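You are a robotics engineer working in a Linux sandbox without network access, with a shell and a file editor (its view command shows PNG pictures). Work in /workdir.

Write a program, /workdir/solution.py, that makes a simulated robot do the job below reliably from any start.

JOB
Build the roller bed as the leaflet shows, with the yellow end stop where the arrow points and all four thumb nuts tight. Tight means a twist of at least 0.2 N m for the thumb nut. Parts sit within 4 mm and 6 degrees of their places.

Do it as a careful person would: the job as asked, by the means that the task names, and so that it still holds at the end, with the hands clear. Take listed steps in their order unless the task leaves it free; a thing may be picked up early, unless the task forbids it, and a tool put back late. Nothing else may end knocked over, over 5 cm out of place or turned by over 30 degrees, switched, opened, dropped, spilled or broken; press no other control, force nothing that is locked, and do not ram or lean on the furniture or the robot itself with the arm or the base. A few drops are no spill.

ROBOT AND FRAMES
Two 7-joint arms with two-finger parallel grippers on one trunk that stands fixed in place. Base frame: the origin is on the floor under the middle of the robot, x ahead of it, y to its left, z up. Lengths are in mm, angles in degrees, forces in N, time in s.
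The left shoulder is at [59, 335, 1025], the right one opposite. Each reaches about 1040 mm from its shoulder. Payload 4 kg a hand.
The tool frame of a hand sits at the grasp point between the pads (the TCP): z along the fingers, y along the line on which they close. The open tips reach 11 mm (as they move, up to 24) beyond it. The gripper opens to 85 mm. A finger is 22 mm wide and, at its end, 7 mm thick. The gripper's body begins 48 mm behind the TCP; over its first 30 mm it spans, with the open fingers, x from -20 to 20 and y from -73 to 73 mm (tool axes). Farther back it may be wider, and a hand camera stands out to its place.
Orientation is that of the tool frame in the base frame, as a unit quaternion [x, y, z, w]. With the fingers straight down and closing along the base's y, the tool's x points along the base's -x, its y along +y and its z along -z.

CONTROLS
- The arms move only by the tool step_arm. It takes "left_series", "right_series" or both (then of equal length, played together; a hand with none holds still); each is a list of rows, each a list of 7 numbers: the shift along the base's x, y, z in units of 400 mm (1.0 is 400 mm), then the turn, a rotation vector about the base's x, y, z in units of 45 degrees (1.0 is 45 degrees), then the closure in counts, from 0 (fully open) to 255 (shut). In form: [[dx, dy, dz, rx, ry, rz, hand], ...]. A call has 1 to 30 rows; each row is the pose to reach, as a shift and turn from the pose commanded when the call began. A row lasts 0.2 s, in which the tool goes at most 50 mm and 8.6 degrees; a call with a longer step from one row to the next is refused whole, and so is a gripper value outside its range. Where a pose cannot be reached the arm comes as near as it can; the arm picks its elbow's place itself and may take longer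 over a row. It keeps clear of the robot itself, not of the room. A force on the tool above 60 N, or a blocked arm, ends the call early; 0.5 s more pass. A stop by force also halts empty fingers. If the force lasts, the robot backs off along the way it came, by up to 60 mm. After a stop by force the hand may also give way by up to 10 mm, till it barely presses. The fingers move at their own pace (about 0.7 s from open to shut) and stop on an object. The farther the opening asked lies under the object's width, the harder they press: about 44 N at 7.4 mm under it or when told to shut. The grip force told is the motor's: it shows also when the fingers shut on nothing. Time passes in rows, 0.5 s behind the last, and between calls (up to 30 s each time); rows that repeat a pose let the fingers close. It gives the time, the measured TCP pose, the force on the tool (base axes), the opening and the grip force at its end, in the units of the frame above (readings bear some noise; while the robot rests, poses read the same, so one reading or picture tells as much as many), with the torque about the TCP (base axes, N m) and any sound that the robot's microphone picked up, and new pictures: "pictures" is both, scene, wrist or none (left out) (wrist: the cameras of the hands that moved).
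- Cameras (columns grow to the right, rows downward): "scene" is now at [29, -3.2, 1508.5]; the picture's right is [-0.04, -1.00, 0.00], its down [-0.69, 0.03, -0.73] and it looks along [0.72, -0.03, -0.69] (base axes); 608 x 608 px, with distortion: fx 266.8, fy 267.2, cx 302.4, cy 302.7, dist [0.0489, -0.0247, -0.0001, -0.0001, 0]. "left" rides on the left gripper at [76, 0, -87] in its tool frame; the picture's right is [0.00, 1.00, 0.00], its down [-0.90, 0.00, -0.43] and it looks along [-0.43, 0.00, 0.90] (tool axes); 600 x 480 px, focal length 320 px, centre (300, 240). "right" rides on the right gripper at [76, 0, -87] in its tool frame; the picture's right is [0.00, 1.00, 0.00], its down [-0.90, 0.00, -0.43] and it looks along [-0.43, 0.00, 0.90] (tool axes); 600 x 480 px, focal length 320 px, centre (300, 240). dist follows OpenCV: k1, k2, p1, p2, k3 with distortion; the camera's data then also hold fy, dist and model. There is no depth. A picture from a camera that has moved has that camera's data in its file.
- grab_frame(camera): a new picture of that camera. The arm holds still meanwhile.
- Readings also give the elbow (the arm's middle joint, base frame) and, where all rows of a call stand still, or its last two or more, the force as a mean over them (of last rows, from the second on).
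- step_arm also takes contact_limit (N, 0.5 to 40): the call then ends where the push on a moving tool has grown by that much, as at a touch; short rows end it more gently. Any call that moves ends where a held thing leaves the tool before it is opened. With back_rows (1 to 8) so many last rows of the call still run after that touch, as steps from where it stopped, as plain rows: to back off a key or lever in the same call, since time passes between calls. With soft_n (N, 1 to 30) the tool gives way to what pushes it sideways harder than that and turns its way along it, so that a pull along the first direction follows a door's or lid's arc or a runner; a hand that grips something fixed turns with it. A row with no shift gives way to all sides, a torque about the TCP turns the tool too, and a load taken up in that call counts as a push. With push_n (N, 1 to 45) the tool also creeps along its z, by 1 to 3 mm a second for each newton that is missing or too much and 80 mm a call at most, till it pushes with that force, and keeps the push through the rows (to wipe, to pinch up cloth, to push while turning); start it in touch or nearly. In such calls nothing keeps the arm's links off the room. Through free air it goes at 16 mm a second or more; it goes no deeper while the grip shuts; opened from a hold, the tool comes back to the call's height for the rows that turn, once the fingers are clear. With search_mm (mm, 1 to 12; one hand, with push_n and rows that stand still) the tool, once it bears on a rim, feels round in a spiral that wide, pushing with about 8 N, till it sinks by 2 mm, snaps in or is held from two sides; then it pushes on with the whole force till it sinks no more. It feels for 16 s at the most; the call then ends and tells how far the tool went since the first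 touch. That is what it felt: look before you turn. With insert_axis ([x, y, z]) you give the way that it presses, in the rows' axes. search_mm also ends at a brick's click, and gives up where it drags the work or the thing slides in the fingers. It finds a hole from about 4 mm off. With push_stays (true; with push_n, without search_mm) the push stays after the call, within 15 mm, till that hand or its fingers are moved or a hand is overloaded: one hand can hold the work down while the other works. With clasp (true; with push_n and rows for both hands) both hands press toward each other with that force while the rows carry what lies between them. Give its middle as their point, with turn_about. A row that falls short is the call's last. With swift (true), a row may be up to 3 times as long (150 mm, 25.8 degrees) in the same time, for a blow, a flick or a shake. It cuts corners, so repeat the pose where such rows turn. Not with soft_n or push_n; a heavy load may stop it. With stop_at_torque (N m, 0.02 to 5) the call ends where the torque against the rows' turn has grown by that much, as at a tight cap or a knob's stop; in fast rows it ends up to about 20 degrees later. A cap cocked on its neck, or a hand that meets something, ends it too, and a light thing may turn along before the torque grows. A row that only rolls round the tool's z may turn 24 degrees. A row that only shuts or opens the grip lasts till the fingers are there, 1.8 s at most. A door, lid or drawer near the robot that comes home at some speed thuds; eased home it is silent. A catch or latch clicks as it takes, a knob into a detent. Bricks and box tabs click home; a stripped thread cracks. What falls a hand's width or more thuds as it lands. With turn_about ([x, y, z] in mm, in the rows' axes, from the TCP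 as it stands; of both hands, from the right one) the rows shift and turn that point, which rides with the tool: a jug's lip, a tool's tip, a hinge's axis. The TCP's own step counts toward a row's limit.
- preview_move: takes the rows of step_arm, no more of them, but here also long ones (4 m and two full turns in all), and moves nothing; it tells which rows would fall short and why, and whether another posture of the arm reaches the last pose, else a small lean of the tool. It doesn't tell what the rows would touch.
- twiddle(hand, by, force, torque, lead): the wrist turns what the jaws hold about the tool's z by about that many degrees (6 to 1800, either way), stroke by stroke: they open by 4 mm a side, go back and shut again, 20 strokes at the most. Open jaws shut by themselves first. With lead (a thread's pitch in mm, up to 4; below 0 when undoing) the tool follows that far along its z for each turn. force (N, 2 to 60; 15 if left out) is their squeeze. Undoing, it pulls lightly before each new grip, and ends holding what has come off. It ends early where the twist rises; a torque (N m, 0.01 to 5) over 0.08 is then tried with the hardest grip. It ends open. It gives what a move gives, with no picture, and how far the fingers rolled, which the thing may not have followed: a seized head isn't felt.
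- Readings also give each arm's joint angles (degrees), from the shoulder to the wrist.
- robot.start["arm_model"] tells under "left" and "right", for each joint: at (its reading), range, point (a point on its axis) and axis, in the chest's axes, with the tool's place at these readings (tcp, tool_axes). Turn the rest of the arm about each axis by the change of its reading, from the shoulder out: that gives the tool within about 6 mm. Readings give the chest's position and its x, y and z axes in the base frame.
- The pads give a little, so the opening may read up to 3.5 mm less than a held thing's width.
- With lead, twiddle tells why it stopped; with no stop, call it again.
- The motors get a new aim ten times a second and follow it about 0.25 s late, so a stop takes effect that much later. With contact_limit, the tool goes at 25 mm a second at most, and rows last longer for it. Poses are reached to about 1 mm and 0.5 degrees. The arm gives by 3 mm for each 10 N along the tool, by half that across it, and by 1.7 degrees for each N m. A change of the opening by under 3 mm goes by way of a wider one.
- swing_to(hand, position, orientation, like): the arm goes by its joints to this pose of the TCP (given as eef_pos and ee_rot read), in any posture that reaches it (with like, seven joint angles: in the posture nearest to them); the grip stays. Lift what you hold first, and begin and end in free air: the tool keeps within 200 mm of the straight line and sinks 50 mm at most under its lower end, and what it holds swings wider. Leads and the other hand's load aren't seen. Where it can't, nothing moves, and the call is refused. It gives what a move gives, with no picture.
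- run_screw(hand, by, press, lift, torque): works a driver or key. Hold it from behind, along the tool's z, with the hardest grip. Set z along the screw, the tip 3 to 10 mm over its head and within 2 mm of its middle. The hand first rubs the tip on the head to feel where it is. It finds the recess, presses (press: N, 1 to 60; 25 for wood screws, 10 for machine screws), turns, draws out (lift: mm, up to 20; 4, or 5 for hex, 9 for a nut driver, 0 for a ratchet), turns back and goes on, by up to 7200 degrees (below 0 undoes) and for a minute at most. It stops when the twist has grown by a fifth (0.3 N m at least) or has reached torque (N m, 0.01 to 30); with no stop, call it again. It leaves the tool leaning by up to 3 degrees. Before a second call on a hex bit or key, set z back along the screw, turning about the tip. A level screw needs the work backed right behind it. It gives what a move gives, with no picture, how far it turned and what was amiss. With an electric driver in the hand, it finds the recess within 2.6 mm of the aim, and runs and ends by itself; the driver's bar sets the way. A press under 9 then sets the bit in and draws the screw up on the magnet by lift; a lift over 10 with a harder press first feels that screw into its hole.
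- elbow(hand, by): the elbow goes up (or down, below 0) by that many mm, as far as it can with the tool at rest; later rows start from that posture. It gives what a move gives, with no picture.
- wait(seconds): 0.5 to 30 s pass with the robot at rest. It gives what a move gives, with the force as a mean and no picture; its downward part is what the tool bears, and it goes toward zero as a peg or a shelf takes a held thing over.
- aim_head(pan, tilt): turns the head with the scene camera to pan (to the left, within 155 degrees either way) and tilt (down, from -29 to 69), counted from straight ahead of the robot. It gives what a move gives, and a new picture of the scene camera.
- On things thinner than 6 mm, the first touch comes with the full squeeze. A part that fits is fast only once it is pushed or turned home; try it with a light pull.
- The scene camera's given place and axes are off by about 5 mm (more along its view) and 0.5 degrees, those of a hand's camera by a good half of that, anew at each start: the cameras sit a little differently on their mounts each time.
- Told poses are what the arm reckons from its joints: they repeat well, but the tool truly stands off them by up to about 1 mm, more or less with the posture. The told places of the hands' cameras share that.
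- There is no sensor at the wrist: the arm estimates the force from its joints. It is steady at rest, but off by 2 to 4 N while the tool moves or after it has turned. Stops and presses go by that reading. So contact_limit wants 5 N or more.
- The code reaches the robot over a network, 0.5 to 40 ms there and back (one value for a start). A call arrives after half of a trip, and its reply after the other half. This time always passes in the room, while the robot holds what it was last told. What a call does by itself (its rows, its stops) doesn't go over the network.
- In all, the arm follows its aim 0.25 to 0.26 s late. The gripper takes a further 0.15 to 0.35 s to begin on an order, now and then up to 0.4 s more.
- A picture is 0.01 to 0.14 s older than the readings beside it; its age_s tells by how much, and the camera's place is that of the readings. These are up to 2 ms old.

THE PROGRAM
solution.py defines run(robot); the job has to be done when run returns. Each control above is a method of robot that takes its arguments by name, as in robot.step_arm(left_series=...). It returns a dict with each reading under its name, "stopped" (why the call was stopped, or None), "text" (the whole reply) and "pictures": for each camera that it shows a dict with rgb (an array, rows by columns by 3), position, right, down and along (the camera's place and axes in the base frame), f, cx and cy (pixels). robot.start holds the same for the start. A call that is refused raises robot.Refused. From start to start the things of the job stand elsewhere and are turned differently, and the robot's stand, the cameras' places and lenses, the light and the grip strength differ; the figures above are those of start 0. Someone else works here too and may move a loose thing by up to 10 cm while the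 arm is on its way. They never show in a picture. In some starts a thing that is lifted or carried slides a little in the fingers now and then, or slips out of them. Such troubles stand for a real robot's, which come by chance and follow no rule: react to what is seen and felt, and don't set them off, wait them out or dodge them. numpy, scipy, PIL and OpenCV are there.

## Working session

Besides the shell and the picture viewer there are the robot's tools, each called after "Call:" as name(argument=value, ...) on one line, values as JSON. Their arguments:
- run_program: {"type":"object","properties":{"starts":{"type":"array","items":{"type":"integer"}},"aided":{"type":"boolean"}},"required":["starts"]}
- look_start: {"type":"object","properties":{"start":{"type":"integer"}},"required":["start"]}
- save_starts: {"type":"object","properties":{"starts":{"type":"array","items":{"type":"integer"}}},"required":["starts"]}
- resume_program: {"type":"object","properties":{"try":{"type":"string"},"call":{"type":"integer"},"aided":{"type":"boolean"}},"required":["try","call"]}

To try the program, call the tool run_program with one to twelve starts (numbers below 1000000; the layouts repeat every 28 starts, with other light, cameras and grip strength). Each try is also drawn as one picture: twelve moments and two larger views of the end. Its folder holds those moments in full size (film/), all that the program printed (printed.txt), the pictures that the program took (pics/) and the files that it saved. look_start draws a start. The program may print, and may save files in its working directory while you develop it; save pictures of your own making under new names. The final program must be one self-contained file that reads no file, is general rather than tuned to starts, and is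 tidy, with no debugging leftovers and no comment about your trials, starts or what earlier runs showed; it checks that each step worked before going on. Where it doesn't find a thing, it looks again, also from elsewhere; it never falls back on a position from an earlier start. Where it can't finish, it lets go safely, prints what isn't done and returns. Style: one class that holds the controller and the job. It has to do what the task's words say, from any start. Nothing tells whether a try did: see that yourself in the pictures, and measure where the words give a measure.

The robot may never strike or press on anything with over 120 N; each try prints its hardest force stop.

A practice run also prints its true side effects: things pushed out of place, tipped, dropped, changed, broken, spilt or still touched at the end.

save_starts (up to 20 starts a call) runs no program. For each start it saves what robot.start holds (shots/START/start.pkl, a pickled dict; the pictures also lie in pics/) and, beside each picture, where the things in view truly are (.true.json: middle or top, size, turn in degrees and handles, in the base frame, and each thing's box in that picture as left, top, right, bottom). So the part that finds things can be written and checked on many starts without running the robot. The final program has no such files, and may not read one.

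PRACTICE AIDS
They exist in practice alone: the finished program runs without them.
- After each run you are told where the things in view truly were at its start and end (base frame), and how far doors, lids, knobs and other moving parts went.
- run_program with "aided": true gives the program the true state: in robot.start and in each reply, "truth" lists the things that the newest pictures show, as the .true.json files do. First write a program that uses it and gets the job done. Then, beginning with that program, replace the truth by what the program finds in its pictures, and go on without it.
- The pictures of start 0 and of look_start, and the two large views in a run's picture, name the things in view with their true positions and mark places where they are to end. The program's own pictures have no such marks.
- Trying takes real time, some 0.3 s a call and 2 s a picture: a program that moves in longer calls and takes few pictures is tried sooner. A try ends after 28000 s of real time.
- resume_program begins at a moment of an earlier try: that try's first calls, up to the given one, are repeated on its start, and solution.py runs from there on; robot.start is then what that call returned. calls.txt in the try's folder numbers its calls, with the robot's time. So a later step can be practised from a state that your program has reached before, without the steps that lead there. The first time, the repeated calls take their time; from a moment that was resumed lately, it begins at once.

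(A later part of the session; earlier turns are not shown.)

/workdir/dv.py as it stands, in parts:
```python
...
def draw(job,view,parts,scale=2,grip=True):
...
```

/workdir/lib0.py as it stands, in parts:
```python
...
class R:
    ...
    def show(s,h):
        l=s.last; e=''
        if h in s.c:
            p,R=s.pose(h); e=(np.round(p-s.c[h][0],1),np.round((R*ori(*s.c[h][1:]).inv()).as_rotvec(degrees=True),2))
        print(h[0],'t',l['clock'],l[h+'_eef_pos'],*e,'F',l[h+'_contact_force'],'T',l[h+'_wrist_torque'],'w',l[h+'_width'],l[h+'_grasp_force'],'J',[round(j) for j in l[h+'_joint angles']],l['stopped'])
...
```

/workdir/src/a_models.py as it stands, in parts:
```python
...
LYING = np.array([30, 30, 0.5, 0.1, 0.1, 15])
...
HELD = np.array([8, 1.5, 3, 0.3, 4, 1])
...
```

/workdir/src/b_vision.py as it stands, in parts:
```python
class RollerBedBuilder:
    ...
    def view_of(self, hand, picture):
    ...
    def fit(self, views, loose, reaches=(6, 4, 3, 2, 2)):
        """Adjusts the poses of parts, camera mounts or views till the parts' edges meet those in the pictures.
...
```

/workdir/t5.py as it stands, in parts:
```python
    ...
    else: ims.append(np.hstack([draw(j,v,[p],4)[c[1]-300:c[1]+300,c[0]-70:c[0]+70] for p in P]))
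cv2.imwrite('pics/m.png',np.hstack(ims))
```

Call:
run_program(starts=[28,15,18], aided=true)

```text
start 28: the program ran to its end; ended at 108 s after 116 calls; force stops 0; side effects: bed rail is still touched; picture: runs/011_start28/film.png
truly, at the start (base frame, mm): roller bed base middle [684.0, -26.0, 769.0], turned -91.0 degrees; notched rail middle [688.0, 181.0, 754.0], turned -2.0 degrees; keeper strip middle [682.0, 251.0, 751.0], turned -1.0 degrees; notched rail middle [701.0, -227.0, 754.0], turned -3.0 degrees; keeper strip middle [773.0, -280.0, 751.0], turned 1.0 degrees; roller middle [547.0, 381.0, 759.0], turned -91.0 degrees; roller middle [607.0, 381.0, 759.0], turned -91.0 degrees; roller middle [667.0, 380.0, 759.0], turned -91.0 degrees; roller middle [568.0, -440.0, 759.0], turned -74.0 degrees; roller middle [626.0, -423.0, 759.0], turned -74.0 degrees; roller middle [683.0, -407.0, 759.0], turned -74.0 degrees; end stop middle [546.0, 15.0, 756.0], turned -96.0 degrees; thumb nut middle [821.0, 299.0, 749.0], turned 4.0 degrees; thumb nut middle [826.0, -367.0, 749.0], turned -19.0 degrees; thumb nut middle [769.0, -368.0, 749.0], turned 12.0 degrees; roller rest middle [607.0, 381.0, 745.0], turned -91.0 degrees
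truly, at the end (base frame, mm): roller bed base middle [684.0, -26.0, 769.0], turned -91.0 degrees; notched rail middle [606.0, -23.0, 816.0], turned -92.0 degrees; keeper strip middle [682.0, 251.0, 751.0], turned -1.0 degrees; notched rail middle [701.0, -227.0, 754.0], turned -3.0 degrees; keeper strip middle [773.0, -280.0, 751.0], turned 1.0 degrees; roller middle [547.0, 381.0, 759.0], turned -91.0 degrees; roller middle [607.0, 381.0, 759.0], turned -91.0 degrees; roller middle [667.0, 380.0, 759.0], turned -91.0 degrees; roller middle [568.0, -440.0, 759.0], turned -74.0 degrees; roller middle [626.0, -423.0, 759.0], turned -74.0 degrees; roller middle [683.0, -407.0, 759.0], turned -74.0 degrees; end stop middle [546.0, 15.0, 756.0], turned -96.0 degrees; thumb nut middle [821.0, 299.0, 749.0], turned 4.0 degrees; thumb nut middle [750.0, 376.0, 749.0], turned 15.0 degrees; thumb nut middle [826.0, -367.0, 749.0], turned -19.0 degrees; thumb nut middle [769.0, -368.0, 749.0], turned 12.0 degrees

start 15: the program ran to its end; ended at 143 s after 131 calls; force stops 0; side effects: bed rail is still touched; picture: runs/011_start15/film.png
truly, at the start (base frame, mm): roller bed base middle [692.0, -12.0, 769.0], turned -94.0 degrees; notched rail middle [682.0, 189.0, 754.0], turned 0.0 degrees; keeper strip middle [720.0, 250.0, 751.0], turned 0.0 degrees; notched rail middle [801.0, -226.0, 754.0], turned 6.0 degrees; keeper strip middle [681.0, -294.0, 751.0], turned 3.0 degrees; roller middle [548.0, 381.0, 759.0], turned -94.0 degrees; roller middle [608.0, 377.0, 759.0], turned -94.0 degrees; roller middle [668.0, 373.0, 759.0], turned -94.0 degrees; roller middle [557.0, -460.0, 759.0], turned -87.0 degrees; roller middle [617.0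, -456.0, 759.0], turned -87.0 degrees; roller middle [677.0, -453.0, 759.0], turned -87.0 degrees; end stop middle [550.0, -85.0, 756.0], turned -94.0 degrees; thumb nut middle [726.0, 305.0, 749.0], turned 31.0 degrees; thumb nut middle [806.0, 362.0, 749.0], turned -15.0 degrees; thumb nut middle [876.0, -338.0, 749.0], turned 31.0 degrees; thumb nut middle [750.0, -408.0, 749.0], turned -34.0 degrees
truly, at the end (base frame, mm): roller bed base middle [692.0, -12.0, 769.0], turned -94.0 degrees; notched rail middle [615.0, -7.0, 814.0], turned -94.0 degrees; keeper strip middle [720.0, 250.0, 751.0], turned 0.0 degrees; notched rail middle [801.0, -226.0, 754.0], turned 6.0 degrees; keeper strip middle [681.0, -294.0, 751.0], turned 3.0 degrees; roller middle [548.0, 381.0, 759.0], turned -94.0 degrees; roller middle [608.0, 377.0, 759.0], turned -94.0 degrees; roller middle [668.0, 373.0, 759.0], turned -94.0 degrees; roller middle [557.0, -460.0, 759.0], turned -87.0 degrees; roller middle [617.0, -456.0, 759.0], turned -87.0 degrees; roller middle [677.0, -453.0, 759.0], turned -87.0 degrees; end stop middle [550.0, -85.0, 756.0], turned -94.0 degrees; thumb nut middle [726.0, 305.0, 749.0], turned 31.0 degrees; thumb nut middle [806.0, 362.0, 749.0], turned -15.0 degrees; thumb nut middle [876.0, -338.0, 749.0], turned 31.0 degrees; thumb nut middle [750.0, -408.0, 749.0], turned -34.0 degrees

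start 18: the program ran to its end; ended at 147 s after 122 calls; force stops 0; side effects: bed rail is still touched; picture: runs/011_start18/film.png
truly, at the start (base frame, mm): roller bed base middle [735.0, -36.0, 769.0], turned -85.0 degrees; notched rail middle [696.0, 188.0, 754.0], turned -5.0 degrees; keeper strip middle [700.0, 237.0, 751.0], turned 0.0 degrees; notched rail middle [704.0, -238.0, 754.0], turned -2.0 degrees; keeper strip middle [695.0, -296.0, 751.0], turned -2.0 degrees; roller middle [564.0, 348.0, 759.0], turned -77.0 degrees; roller middle [623.0, 362.0, 759.0], turned -77.0 degrees; roller middle [681.0, 376.0, 759.0], turned -77.0 degrees; roller middle [558.0, -426.0, 759.0], turned -86.0 degrees; roller middle [618.0, -421.0, 759.0], turned -86.0 degrees; roller middle [678.0, -417.0, 759.0], turned -86.0 degrees; end stop middle [567.0, -36.0, 756.0], turned -96.0 degrees; thumb nut middle [784.0, 296.0, 749.0], turned -22.0 degrees; thumb nut middle [841.0, -366.0, 749.0], turned 13.0 degrees; thumb nut middle [742.0, -436.0, 749.0], turned -20.0 degrees; roller rest middle [618.0, -421.0, 745.0], turned -86.0 degrees
truly, at the end (base frame, mm): roller bed base middle [731.0, -33.0, 769.0], turned -87.0 degrees; notched rail middle [656.0, -39.0, 795.0], turned -87.0 degrees; keeper strip middle [700.0, 237.0, 751.0], turned 0.0 degrees; notched rail middle [704.0, -238.0, 754.0], turned -2.0 degrees; keeper strip middle [695.0, -296.0, 751.0], turned -2.0 degrees; roller middle [564.0, 348.0, 759.0], turned -77.0 degrees; roller middle [623.0, 362.0, 759.0], turned -77.0 degrees; roller middle [681.0, 376.0, 759.0], turned -77.0 degrees; roller middle [558.0, -426.0, 759.0], turned -86.0 degrees; roller middle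 [618.0, -421.0, 759.0], turned -86.0 degrees; roller middle [678.0, -417.0, 759.0], turned -86.0 degrees; end stop middle [567.0, -36.0, 756.0], turned -96.0 degrees; thumb nut middle [784.0, 296.0, 749.0], turned -22.0 degrees; thumb nut middle [778.0, 399.0, 749.0], turned 17.0 degrees; thumb nut middle [841.0, -366.0, 749.0], turned 13.0 degrees; thumb nut middle [742.0, -436.0, 749.0], turned -20.0 degrees
       ~~~~~~^^^
  File "solution.py", line 874, in script
    j.line_up(h,raised(slot@pose(dx,dy,0,yaw),50))
    ~~~~~~~~~^^^^^^^^^^^^^^^^^^^^^^^^^^^^^^^^^^^^^
  File "solution.py", line 682, in line_up
    raise RuntimeError("the base isn't where it was")
RuntimeError: the base isn't where it was
```

```bash
cd /workdir && for s in 28 15 18; do echo $s; grep -e EXP -e Error runs/011_start$s/log.txt | sed -E 's/^[0-9]+ t[0-9]+ EXP//; s/  */ /g'; done
```

```text
28
 --- 0 0 0 [ 0.12 -0.1 51.13 0.12 -0.37 49.78] F [3.1, -1.3, -0.2] T [0.04, 0.39, -0.03] 
 top [-0.22 -0.53 45.04 -0.2 -0.12 41.95] F [-1.9, 0.9, -1.2] T [-0.04, -0.25, -0.02] STOP
 --- 1 0 0 [ 0.63 -0.13 50.57 0.63 0.1 49.77] F [1.4, -0.1, -1.6] T [0.11, 0.15, -0.06] 
 top [ 1.33 -0.41 48.45 1.36 0.33 44.48] F [-0.3, -0.4, 0.6] T [-0.11, -0.03, -0.02] STOP
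 --- 0 1 0 [-0.02 0.57 50.33 -0.01 1.59 50.49] F [-0.5, -0.4, -2.9] T [-0.04, -0.12, 0.15] 
 top [ 0.54 0.72 48.97 0.58 2.6 44.2 ] F [-0.3, 1.6, 1.8] T [-0.33, 0.05, 0.01] STOP
 --- 0 -1 0 [ 0.75 -1.78 50.8 0.76 -1.04 49.38] F [-0.8, 0.0, -3.0] T [0.14, -0.12, -0.3] 
 top [ 0.99 -1.11 48.24 1.02 -0.26 44.21] F [1.4, -1.2, 1.5] T [0.11, 0.04, 0.08] STOP
 --- 0 0 0.35 [-0.27 2.8 50.37 -0.22 -2.76 49.55] F [-0.5, 1.6, -2.7] T [-0.13, 0.09, 0.18] 
 top [-0.01 4.11 48.47 0.07 -0.58 42.76] F [-0.8, 1.2, 0.3] T [-0.03, -0.31, 0.02] STOP
 --- -1 0 0 [-1.9 0.06 50.27 -1.9 0.12 50.92] F [-0.1, -1.9, -2.7] T [0.16, 0.04, -0.13] 
 top [-0.89 1.5 48.67 -0.86 1.04 44.36] F [0.7, 0.8, 0.1] T [-0.25, 0.11, -0.05] STOP
 --- 0 1.7 0 [-0.51 2.82 49.92 -0.5 1.99 50.16] F [0.0, 0.7, -1.3] T [0.07, 0.13, -0.07] 
 top [ 0.29 2.83 45.55 0.3 2.48 42.59] F [-2.3, 1.7, 6.7] T [-0.29, 0.19, 0.05] 
 --- 0 0 -0.6 [ 0.14 -1.8 49.72 0.16 1.9 49.61] F [0.0, -0.4, -1.4] T [0.02, 0.02, -0.08] 
 top [ 0.26 -1.31 37.13 0.32 1.86 42.04] F [0.5, -0.4, 3.4] T [0.56, 0.16, 0.2] 
 --- 0 -2.4 0 [-0.44 -2.95 49.99 -0.44 -2.24 50.42] F [-1.4, 0.0, -1.6] T [0.06, -0.32, -0.02] 
 top [ 0.99 -3.16 44.77 1.09 -0.84 37.4 ] F [0.9, 2.0, 4.3] T [-0.59, 0.23, -0.02] 
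15
 --- 0 0 0 [ 0.26 -0.36 51. 0.26 -0.58 49.51] F [1.0, -1.0, 0.5] T [0.29, -0.01, 0.03] 
 top [-0.45 -0.36 37.76 -0.44 -0.21 36.51] F [0.2, 0.6, -2.6] T [-0.16, 0.16, 0.15] 
 step [ 0.48 0.05 24.02 0.48 0.18 23.1 ] F [-1.9, -0.3, -0.7] T [0.17, -0.35, -0.16] 
 --- 1 0 0 [ 1.39 -0.01 50.32 1.39 -0.41 49.53] F [1.8, 2.5, -4.0] T [-0.58, 0.48, 0.05] 
 top [ 0.57 0.03 37.44 0.57 0.07 36.88] F [-1.2, -2.3, 1.0] T [0.49, -0.3, 0.1] 
 step [ 0.62 0.19 25.38 0.62 0.05 25.13] F [1.2, 0.6, -3.9] T [0.02, 0.32, -0.29] 
 --- 0 1 0 [-0.03 1.33 50.23 -0.02 0.96 49.07] F [-0.2, 0.8, -0.3] T [0.01, -0.22, 0.12] 
 top [ 0.45 1.08 45.39 0.48 2.24 41.62] F [-2.7, 1.2, 6.4] T [0.01, -0.07, 0.07] 
 --- 0 -1 0 [-0.32 -0.93 50.67 -0.32 -1.13 49.32] F [0.7, 0.3, -4.2] T [-0.29, 0.19, -0.07] 
 top [-0.08 -0.55 38.02 -0.07 -0.37 36.58] F [0.4, 1.4, -1.1] T [-0.1, 0.01, 0.07] 
 step [ 0.34 -0.9 24.89 0.35 -0.89 23.5 ] F [-1.3, -2.3, -1.6] T [0.35, -0.23, -0.15] 
 --- 0 0 0.35 [-0.5 -0.02 51.02 -0.5 -0.08 49.43] F [1.4, 0.9, -2.3] T [-0.16, 0.12, 0.06] 
 top [-0.28 0.03 38.93 -0.28 0.23 37.48] F [-0.9, -0.4, 0.4] T [0.09, -0.03, 0.26] 
 step [-0.58 -0.03 24.81 -0.58 0.5 23.52] F [-2.3, 0.9, -4.3] T [-0.26, -0.11, -0.34] 
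 --- -1 0 0 [-0.81 -0.66 51.24 -0.81 -0.69 49.99] F [2.2, -0.5, -0.8] T [0.17, 0.28, -0.07] 
 top [-0.6 -0.45 37.98 -0.6 -0.62 36.28] F [-1.4, -1.8, -1.0] T [0.08, -0.2, 0.26] 
 step [-1.16 -0.86 27.14 -1.16 0.51 27.5 ] F [0.6, -2.5, 2.7] T [0.17, 0.32, -0.11] 
 --- 0 1.7 0 [ 0.36 2.11 48.78 0.36 2.23 50.19] F [-0.3, 0.1, -2.5] T [-0.21, 0.02, -0.02] 
 top [ 0.85 2.18 45.09 0.88 3.41 40.94] F [-0.5, 0.2, 6.2] T [-0.09, -0.17, 0.16] 
 --- 0 0 -0.6 [-0.44 -2.01 50.29 -0.42 1.35 49.46] F [0.8, -0.3, -2.0] T [0.21, 0.05, -0.37] 
 top [-0.28 -1.71 37.99 -0.27 0.72 37.3 ] F [-0.5, -0.7, -2.8] T [-0.01, 0.05, 0.23] 
 step [-0.4 -1.3 23.95 -0.37 0.07 27.93] F [-1.0, 1.3, 1.2] T [0.26, -0.07, 0.17] 
 --- 0 -2.4 0 [-0.16 -2.56 50.26 -0.16 -2.38 49.58] F [-0.7, -1.6, -4.1] T [0.12, 0.05, -0.06] 
 top [-0.06 -1.63 38.43 -0.06 -0.98 37.84] F [2.6, -0.6, -1.0] T [-0.18, -0.25, 0.14] 
 step [ 0.45 -1.32 26.84 0.45 -0.89 26.94] F [2.4, 1.6, 5.0] T [0.15, 0.2, -0.38] 
18
 --- 0 0 0 [ 0.46 0.25 49.95 0.46 0.25 49.4 ] F [-1.0, 1.2, -1.5] T [-0.32, -0.4, 0.05] 
 top [-0.04 -0.06 37.73 -0.04 -0.16 37.09] F [-0.8, 0.2, -2.1] T [0.06, -0.06, -0.02] 
 step [ 0.48 0.08 24.35 0.48 0.56 23.84] F [-0.1, 0.1, -1.7] T [0.07, 0.25, -0.02] 
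 --- 1 0 0 [ 0.76 0.3 50.58 0.76 -0.3 50.15] F [-0.4, 0.3, -1.5] T [0.01, -0.04, -0.17] 
 top [ 0.06 0.03 37.34 0.06 -0.28 36.64] F [0.8, -0.5, -1.5] T [0.01, 0.05, 0.08] 
 step [ 0.64 0.28 23.87 0.64 0.33 23.86] F [-0.7, 1.4, -1.8] T [-0.2, -0.02, 0.06] 
 --- 0 1 0 [ 0.03 0.87 49.67 0.03 -0.04 50.44] F [-0.7, 0.4, -3.4] T [-0.21, -0.23, 0.23] 
 top [ 0.1 0.3 37.19 0.1 0.6 38.28] F [0.0, -1.6, -0.5] T [0.28, 0.42, -0.28] 
 step [ 0.59 0.3 22.69 0.59 0.27 23.29] F [-4.3, -0.4, -1.6] T [-0.2, -0.39, 0.1] 
 --- 0 -1 0 [-0.56 -0.04 48.74 -0.56 -0.56 49.61] F [0.2, 0.6, -0.7] T [-0.13, 0.04, -0.1] 
 top [-0.45 -0.62 38.13 -0.45 -1.19 38.72] F [2.5, 0.9, -3.0] T [-0.08, 0.35, -0.08] 
 step [-0.39 -0.09 23.21 -0.39 -0.71 23.83] F [-0.7, -1.6, -2.0] T [0.36, -0.05, -0.07] 
 --- 0 0 0.35 [-0.17 -0.24 51.42 -0.17 -0.63 49.96] F [0.1, 0.8, -1.1] T [-0.29, -0.06, 0.07] 
 top [ 0.02 -0.2 37.91 0.03 -0.59 36.34] F [0.0, -0.2, -0.6] T [0.21, 0.16, -0.06] 
 step [-0.16 0.24 24.46 -0.16 0.37 24.04] F [-2.9, -0.3, -1.4] T [-0.1, -0.24, -0.06] 
 --- -1 0 0 [-1.06 0.15 50.26 -1.06 -0.47 50.05] F [1.2, -0.5, -3.8] T [0.04, 0.28, -0.04] 
 top [-0.57 0.05 37.76 -0.57 -0.38 37.4 ] F [-0.1, 1.2, -1.0] T [-0.05, -0.02, 0.16] 
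 step [-0.36 0.2 25.1 -0.36 0.3 24.08] F [-0.7, -2.2, -2.0] T [0.0, -0.02, 0.16] 
 --- 0 1.7 0 [ 0.57 1. 49.72 0.57 1.25 50.02] F [-1.3, 0.8, -0.8] T [0.12, -0.18, -0.02] 
 top [ 1.41 1.49 44.46 1.45 2.44 40.01] F [1.6, -0.3, 3.3] T [-0.21, 0.16, 0.02] 
 --- 0 0 -0.6 [-0.12 -1.8 48.95 -0.09 1.56 50.17] F [-0.6, 1.7, -0.6] T [-0.3, 0.0, -0.19] 
 top [ 0.11 -1.24 37.9 0.14 2.27 40.23] F [-0.8, -1.7, -0.3] T [0.65, -0.03, 0.08] 
 step [-0.59 -0.72 15.54 -0.14 0.43 32.26] F [-0.3, -1.4, 0.3] T [-0.09, 0.09, 0.21] 
 raise RuntimeError("the base isn't where it was")
RuntimeError: the base isn't where it was
```

```bash
cd /workdir && cat >> dv.py <<'EOF'
class Off(RollerBedBuilder):
    def __init__(s): pass
    def note(s,*a,**k):
        if s.loud: print(*a)
def load(run,n,loud=False):
    d=pickle.load(open(f'/workdir/runs/{run}/v{n:04d}.pkl','rb')); j=Off(); j.__dict__.update(d['state']); j.loud=loud
    return j,j.view_of(d['hand'],d['pic']),d
EOF
cat > show.py <<'EOF'
from dv import *
# show.py cols scale run:n ...
ims=[]; cols=int(sys.argv[1]); sc=float(sys.argv[2])
for a in sys.argv[3:]:
    if ':' in a: run,a=a.split(':')
    j,v,d=load(run,int(a)); h=d['hand']
    if j.held[h]: j.fit([v],[(j.held[h],HELD)],(12,8,5,3,2,2))
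    if j.base: j.fit([v],[(j.base,LYING)])
    im=draw(j,v,j.parts,sc); cv2.putText(im,f'{run} {a}',(4,20),0,.6,(0,255,0)); ims.append(im)
while len(ims)%cols: ims.append(ims[0]*0)
cv2.imwrite('pics/m.png',np.vstack([np.hstack(ims[i:i+cols]) for i in range(0,len(ims),cols)]))
EOF
./lg 011_start28 11 34 'measure|misfit|mounts|EXP'; ls runs/011_start28/v00[23]*
```

```text
11 t36 mounts [3. 2.35 0.89 0.32 0.07 -0.22] [-3.13 0.3 -3.21 0.09 0.1 0.27]
14 t42 measure rail 0.98 [-0.03 -0.49 0.21 -0. 0.03 0.02]
22 t54 measure rail 0.94 [-0.57 0.37 0.46 -0.02 0.5 0.09]
22 t54 measure base 0.88 [0.25 0.29 -0.64 -0.05 0.01 0.18]
22 t54 misfit [-1.21 -0.22 -1.42 -1.19 -0.02 2.48]
24 t54 measure rail 0.95 [-0.01 0.01 0.01 -0.01 0.04 -0.02]
24 t54 measure base 0.73 [-0.03 -0.01 -0.21 -0.03 0. -0.11]
24 t54 misfit [0.29 -0.03 1.33 0.29 -0.38 -0.19]
25 t54 measure rail 0.96 [-0. -0. 0.01 -0.01 0.02 -0. ]
25 t54 measure base 0.73 [0.14 -0. 0.1 -0.02 -0. 0.01]
25 t54 EXP --- 0 0 0 [0.12 -0.1 51.13 0.12 -0.37 49.78] F [3.1, -1.3, -0.2] T [0.04, 0.39, -0.03] 
27 t56 measure rail 0.95 [0.02 -0.01 -0.01 -0.01 -0.1 -0.02]
27 t56 measure base 0.72 [0.41 0.56 -0.39 0.02 0.01 0.01]
27 t56 EXP top [-0.22 -0.53 45.04 -0.2 -0.12 41.95] F [-1.9, 0.9, -1.2] T [-0.04, -0.25, -0.02] STOP
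29 t58 measure rail 0.96 [-0.01 -0. 0.02 -0.01 0.02 0. ]
29 t58 measure base 0.73 [0.08 -0.07 -0.19 0.01 0. -0.1 ]
29 t58 misfit [-0.79 -0.03 4. -0.78 -0.06 1.02]
31 t59 measure rail 0.95 [0.02 -0.02 -0.01 -0.01 -0.08 -0.01]
31 t59 measure base 0.72 [0.12 -0.16 -0.47 0.02 0.02 0.1 ]
31 t59 misfit [-0.35 -0.14 0.36 -0.35 0.44 -0.36]
32 t59 measure rail 0.95 [-0. -0. 0. -0.01 -0. 0. ]
32 t59 measure base 0.72 [-0. 0.12 -0.02 0.04 0.01 -0.06]
32 t59 EXP --- 1 0 0 [0.63 -0.13 50.57 0.63 0.1 49.77] F [1.4, -0.1, -1.6] T [0.11, 0.15, -0.06] 
34 t60 measure rail 0.95 [0.08 -0.01 0.04 -0.01 -0.14 0. ]
34 t60 measure base 0.77 [0.12 0.38 -0.13 0.05 0.01 0.04]
34 t60 EXP top [1.33 -0.41 48.45 1.36 0.33 44.48] F [-0.3, -0.4, 0.6] T [-0.11, -0.03, -0.02] STOP
runs/011_start28/v0022.pkl
runs/011_start28/v0024.pkl
runs/011_start28/v0025.pkl
runs/011_start28/v0027.pkl
runs/011_start28/v0029.pkl
runs/011_start28/v0031.pkl
runs/011_start28/v0032.pkl
runs/011_start28/v0034.pkl
runs/011_start28/v0036.pkl
runs/011_start28/v0038.pkl
```

```bash
cd /workdir && ls && wc -l src/*.py && cat src/a_models.py
```

```text
dv.py
lay.py
lg
lib0.py
meas.py
mk.sh
mont.py
pics
runs
shots
show.py
solution.py
src
start0
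t1.py
t2.py
t3.py
t4.py
t5.py
t6.py
vis.py
  243 src/a_models.py
  256 src/b_vision.py
  317 src/c_job.py
   39 src/dev.py
   30 src/script.py
  885 total
"""Builds the roller bed: rails, rollers, keeper strips, end stop and thumb nuts, in the leaflet's order.

Parts are found and measured by fitting their edges to the pictures of the hand cameras.
Poses are 4 x 4 matrices, lengths in mm, angles in degrees. A part's frame lies in the middle
of its underside (a roller's on its axis), with x along its length and z up.
"""
from itertools import product
from types import SimpleNamespace

import cv2
import numpy as np
from numpy.linalg import inv, norm
from scipy.spatial.transform import Rotation

HANDS = {"left": 1, "right": -1}
SIGNS = (1, -1)
TABLE = 740.0                         # height of the work table
PLATE, RAIL, STRIP = 12.0, 28.0, 4.0  # heights of the base plate, a rail, and the strip of a keeper or stop
STUD_X, STUD_Y, STUD_TOP = 145.0, 75.0, 57.0
STUDS = list(product((STUD_X, -STUD_X), (STUD_Y, -STUD_Y)))
NOTCHES = (np.arange(6) - 2.5) * 48.0
ROLLER_RADIUS = 14.0
AXLE_HEIGHT = 34.0                    # of a roller that lies in its notches


# ---------------------------------------------------------------- poses

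def pose(x=0.0, y=0.0, z=0.0, yaw=0.0, pitch=0.0, roll=0.0):
    matrix = np.eye(4)
    matrix[:3, :3] = Rotation.from_euler("ZYX", [yaw, pitch, roll], degrees=True).as_matrix()
    matrix[:3, 3] = x, y, z
    return matrix


def tool_pose(x, y, z, yaw=0.0, lean=0.0):
    """Fingers down, the camera on the side that yaw points to, the fingers leaning toward that side."""
    return pose(x, y, z, yaw, -lean, 180)


def figures(tool):
    """The arguments of pose() for a tool that points downward."""
    yaw, pitch, roll = Rotation.from_matrix(tool[:3, :3]).as_euler("ZYX", degrees=True)
    return np.array([*tool[:3, 3], yaw, pitch, roll % 360])


def raised(matrix, height):
    return pose(z=height) @ matrix


def nudge(step):
    """The pose of a shift and a rotation vector."""
    matrix = pose(*step[:3])
    matrix[:3, :3] = Rotation.from_rotvec(step[3:], degrees=True).as_matrix()
    return matrix


def offset(start, end):
    """Shift and rotation vector from one pose to another, in the axes of the first."""
    change = inv(start) @ end
    return np.r_[change[:3, 3], Rotation.from_matrix(change[:3, :3]).as_rotvec(degrees=True)]


def carry(matrix, points):
    return points @ matrix[:3, :3].T + matrix[:3, 3]


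def heading(matrix):
    return np.degrees(np.arctan2(matrix[1, 0], matrix[0, 0]))


# ---------------------------------------------------------------- shapes
# An edge sample is a row of point, direction and radius. With a radius it stands for the
# outline of a cylinder round that point. A solid is convex, given as 14 bounding planes.

def line(start, end, count, radius=0.0):
    start, along = np.array(start, float), np.subtract(end, start)
    share = 0.05 + 0.9 * (np.arange(count) + 0.5) / count
    return np.c_[start + share[:, None] * along, np.tile([*along / norm(along), radius], (count, 1))]


def path(corners, z, spacing):
    return np.vstack([line([*a, z], [*b, z], max(2, round(norm(np.subtract(b, a)) / spacing)))
                      for a, b in zip(corners, corners[1:])])


def rectangle(half_x, half_y, z, long_count, short_count, x=0.0):
    return np.vstack([side for s in SIGNS for side in (
        line([x - half_x, s * half_y, z], [x + half_x, s * half_y, z], long_count),
        line([x + s * half_x, -half_y, z], [x + s * half_x, half_y, z], short_count))])


def ring(centre, radius, count, axis=2):
    turn = np.arange(count) * 2 * np.pi / count
    u, v = np.delete(np.eye(3), axis, 0)
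    cos, sin = np.cos(turn)[:, None], np.sin(turn)[:, None]
    return np.c_[centre + radius * (cos * u + sin * v), cos * v - sin * u, np.zeros(count)]


def rod(start, end, radius, count):
    return np.vstack([line(start, end, count, s * radius) for s in SIGNS])


def block(corner, opposite):
    low, high = np.minimum(corner, opposite), np.maximum(corner, opposite)
    return np.resize(np.r_[np.c_[np.eye(3), -high], np.c_[-np.eye(3), low]], (14, 4))


def drum(start, end, radius):
    along = np.subtract(end, start) / norm(np.subtract(end, start))
    sides = ring(np.zeros(3), 1.0, 12, np.argmax(abs(along)))[:, :3]
    return np.r_[np.c_[sides, -sides @ start - 0.96 * radius], [[*along, -along @ end], [*-along, along @ start]]]


def shape(edges, solids, colour=None, paint=()):
    """A part's model; at the paint points it shows the colour."""
    return SimpleNamespace(edges=np.vstack(edges), solids=np.array(solids), colour=colour,
                           paint=np.reshape(paint, (-1, 3)).astype(float))


def base_shape():
    arrow = [(-20, -6), (40, -6), (40, -18), (75, 0), (40, 18), (40, 6), (-20, 6), (-20, -6)]
    edges = [rectangle(165, 90, PLATE, 40, 24), path(arrow, PLATE, 6), rectangle(10, 30, PLATE, 3, 8, x=135)]
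    edges += [rod([x, y, PLATE], [x, y, STUD_TOP - 3], 3, 7) for x, y in STUDS]
    studs = [drum([x, y, PLATE], [x, y, STUD_TOP - 1], 3) for x, y in STUDS]
    return shape(edges, [block([-165, -90, 0], [165, 90, PLATE])] + studs)


def rail_shape():
    """The notches are open toward +y."""
    edges = [rectangle(157, 10, 0, 24, 4), line([-157, -10, RAIL], [157, -10, RAIL], 36)]
    solids = [block([-157, -10, 0], [157, 10, RAIL - 9]), block([-157, -10, 0], [157, -4, RAIL])]
    for start, end in zip([-164, *NOTCHES], [*NOTCHES, 164]):
        edges += [line([start + 7, 10, RAIL], [end - 7, 10, RAIL], 5)]
        solids += [block([start + 7, -4, 0], [end - 7, 10, RAIL])]
    for s in SIGNS:
        edges += [ring([s * STUD_X, 0, RAIL], 3.5, 10), line([s * 157, -10, RAIL], [s * 157, 10, RAIL], 6)]
        edges += [line([x + s * half, -4, z], [x + s * half, 8, z], 2)
                  for x in NOTCHES for half, z in ((7, RAIL), (4.5, RAIL - 2.5))]
    edges += [line([x - 4.5, -4, RAIL], [x + 4.5, -4, RAIL], 5) for x in NOTCHES]
    return shape(edges, solids)


def strip_shape(length, width, hole, fin, height, colour=None):
    """A flat strip with a hole at each end and a fin along its middle; sizes are from the middle."""
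    edges = [rectangle(length, width, STRIP, round(length / 4), 6), rectangle(fin, 2, height, round(fin / 5), 2)]
    edges += [ring([s * hole, 0, STRIP], 3.5, 12) for s in SIGNS]
    solids = [block([-length, -width, 0], [length, width, STRIP]), block([-fin, -2, STRIP], [fin, 2, height])]
    return shape(edges, solids, colour, [(x, s * 6, STRIP) for x in np.linspace(-hole, hole, 7) for s in SIGNS])


def roller_shape():
    edges = [rod([-58, 0, 0], [58, 0, 0], ROLLER_RADIUS, 14)]
    for s in SIGNS:
        edges += [ring([s * 60, 0, 0], 12.7, 20, 0), ring([s * 63.5, 0, 0], 12.5, 20, 0),
                  ring([s * 77, 0, 0], 3, 6, 0), rod([s * 66, 0, 0], [s * 77, 0, 0], 3, 4)]
    solids = [drum([-x, 0, 0], [x, 0, 0], radius) for x, radius in ((59, ROLLER_RADIUS), (63.5, 12.5), (77, 3))]
    return shape(edges, solids, "blue", [(s * 62, y, np.sqrt(156 - y * y)) for s in SIGNS for y in (-8, 0, 8)])


def nut_shape():
    edges = [ring([0, 0, 18], 13.2, 24), ring([0, 0, 7], 13.2, 24), ring([0, 0, 18], 3.1, 10),
             rod([0, 0, 8], [0, 0, 17], 13.2, 3)]
    solids = [drum([0, 0, 7], [0, 0, 18], 13.2), drum([0, 0, 0], [0, 0, 7], 7)]
    return shape(edges, solids, "red", ring([0, 0, 18], 9, 8)[:, :3])


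def fingertip(opening):
    """How far the fingers reach beyond the TCP."""
    return 24.2 - 13.0 * ((opening - 8.0) / 77.0) ** 2


def gripper_solids(opening):
    gap, tip = opening / 2, fingertip(opening)
    solids = [block([-20, -45, -80], [20, 45, -48]), block([-38, -45, -160], [38, 45, -72])]
    for s in SIGNS:
        solids += [block([-11, s * gap, tip - 20], [11, s * (gap + 7.5), tip]),
                   block([-11, s * gap, tip - 40], [11, s * (gap + 14), tip - 18]),
                   block([-20, s * min(gap, 22), -60], [20, s * (gap + 30), tip - 38]),
                   block([-20, s * 20, -110], [20, s * (55 + gap / 2.3), -40])]
    return np.array(solids)


def outline(edges, eye):
    """The points of edge samples, those of cylinders as the eye sees them."""
    points, along, radius = edges[:, :3], edges[:, 3:6], edges[:, 6:]
    toward = np.cross(along, np.cross(eye - points, along))
    distance = norm(toward, axis=1, keepdims=True) + 1e-6
    sine = np.minimum(abs(radius) / distance, 1)
    return points + (abs(radius) * sine * toward + radius * np.sqrt(1 - sine ** 2) * np.cross(along, toward)) / distance


def hidden(points, eye, solids):
    """Which points a solid hides from the eye."""
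    depth = solids[..., :3] @ points.T + solids[..., 3:] + 0.2
    change = solids[..., :3] @ (eye - points).T + 1e-9
    crossing = -depth / change
    enter = np.where(change < 0, crossing, 0).max(1)
    leave = np.where(change > 0, crossing, 1).min(1)
    return (np.maximum(enter, 0) < np.minimum(leave, 1)).any(0)


def distances(points, solids):
    """About how far each point lies outside the nearest solid."""
    return (solids[..., :3] @ points.T + solids[..., 3:]).max(1).min(0)


# ---------------------------------------------------------------- the kit
# slots: where parts of the kind belong on the base; turns: yaws that leave a part looking the same;
# rest: height of its frame where it is laid out; width: between the fingers; floors: how low the
# fingertips may go on it; shifts, leans: grasps along its length, the best first; hover: how far over
# its slot it is lined up.

def kind(model, slots=(), turns=(0,), rest=0.0, width=0.0, floors=(0,), shifts=(0,), leans=(0,), hover=0.0):
    return SimpleNamespace(**locals())


KINDS = {
    "base": kind(base_shape(), [np.eye(4)]),
    "rail": kind(rail_shape(), [pose(0, -STUD_Y, PLATE), pose(0, STUD_Y, PLATE, 180)],
                 width=20, floors=(7, 15), shifts=(0, -48, 48), leans=(15, 20, 25, 10, 5, 0, 30), hover=50),
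    "roller": kind(roller_shape(), [pose(x, 0, AXLE_HEIGHT, 90) for x in NOTCHES], (0, 180), rest=18.8,
                   width=28, floors=(-7,), shifts=(0, 15, -15), leans=(0, 10, 20, 30), hover=22),
    "keeper": kind(strip_shape(157, 10, STUD_X, 118, 22), [pose(0, s * STUD_Y, PLATE + RAIL) for s in SIGNS], (0, 180),
                   width=4, floors=(6,), shifts=(25, 40, 10, -20), leans=(20, 25, 15, 30, 10, 0), hover=22),
    "stop": kind(strip_shape(85, 9, STUD_Y, 45, 32, "yellow"), [pose(STUD_X, 0, PLATE + RAIL + STRIP, 90)], (0, 180),
                 width=4, floors=(12,), shifts=(0, 20, -20), leans=(0, 10, 20, 30), hover=18),
    "nut": kind(nut_shape(), [pose(x, y, STUD_TOP) for x, y in STUDS], range(0, 360, 30),
                width=26, floors=(5,), leans=(0, 10, 20, 25, 30, 35), hover=6),
}
NOWHERE = np.array([block([0, 0, 0], [1, 1, 1])])
CAMERA = pose(76, 0, -86.5, yaw=90, roll=-25.5)  # a hand camera in its tool's frame
SHOULDER = np.array([60.0, 330.0, 1025.0])       # the left one
UPPER_ARM, FOREARM, WRIST = 420.8, 314.4, 309.5  # lengths; the last is from the wrist to the TCP
EASY_REACH, FULL_REACH = 695.0, 728.0            # from the shoulder to the wrist

LOOK = 130.0                                     # a part is looked at from so far over its grasp

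# How far each figure of a pose (shift, turn) may be off when it is fitted to a picture.
LYING = np.array([30, 30, 0.5, 0.1, 0.1, 15])
LOOSE = np.array([30, 30, 6, 1, 3, 15])
HELD = np.array([8, 1.5, 3, 0.3, 4, 1])
MOUNT = np.array([2.5, 2.5, 4, 0.4, 0.4, 0.4])
TOLD = np.array([0.4, 0.4, 0.4, 0.06, 0.06, 0.06])
```

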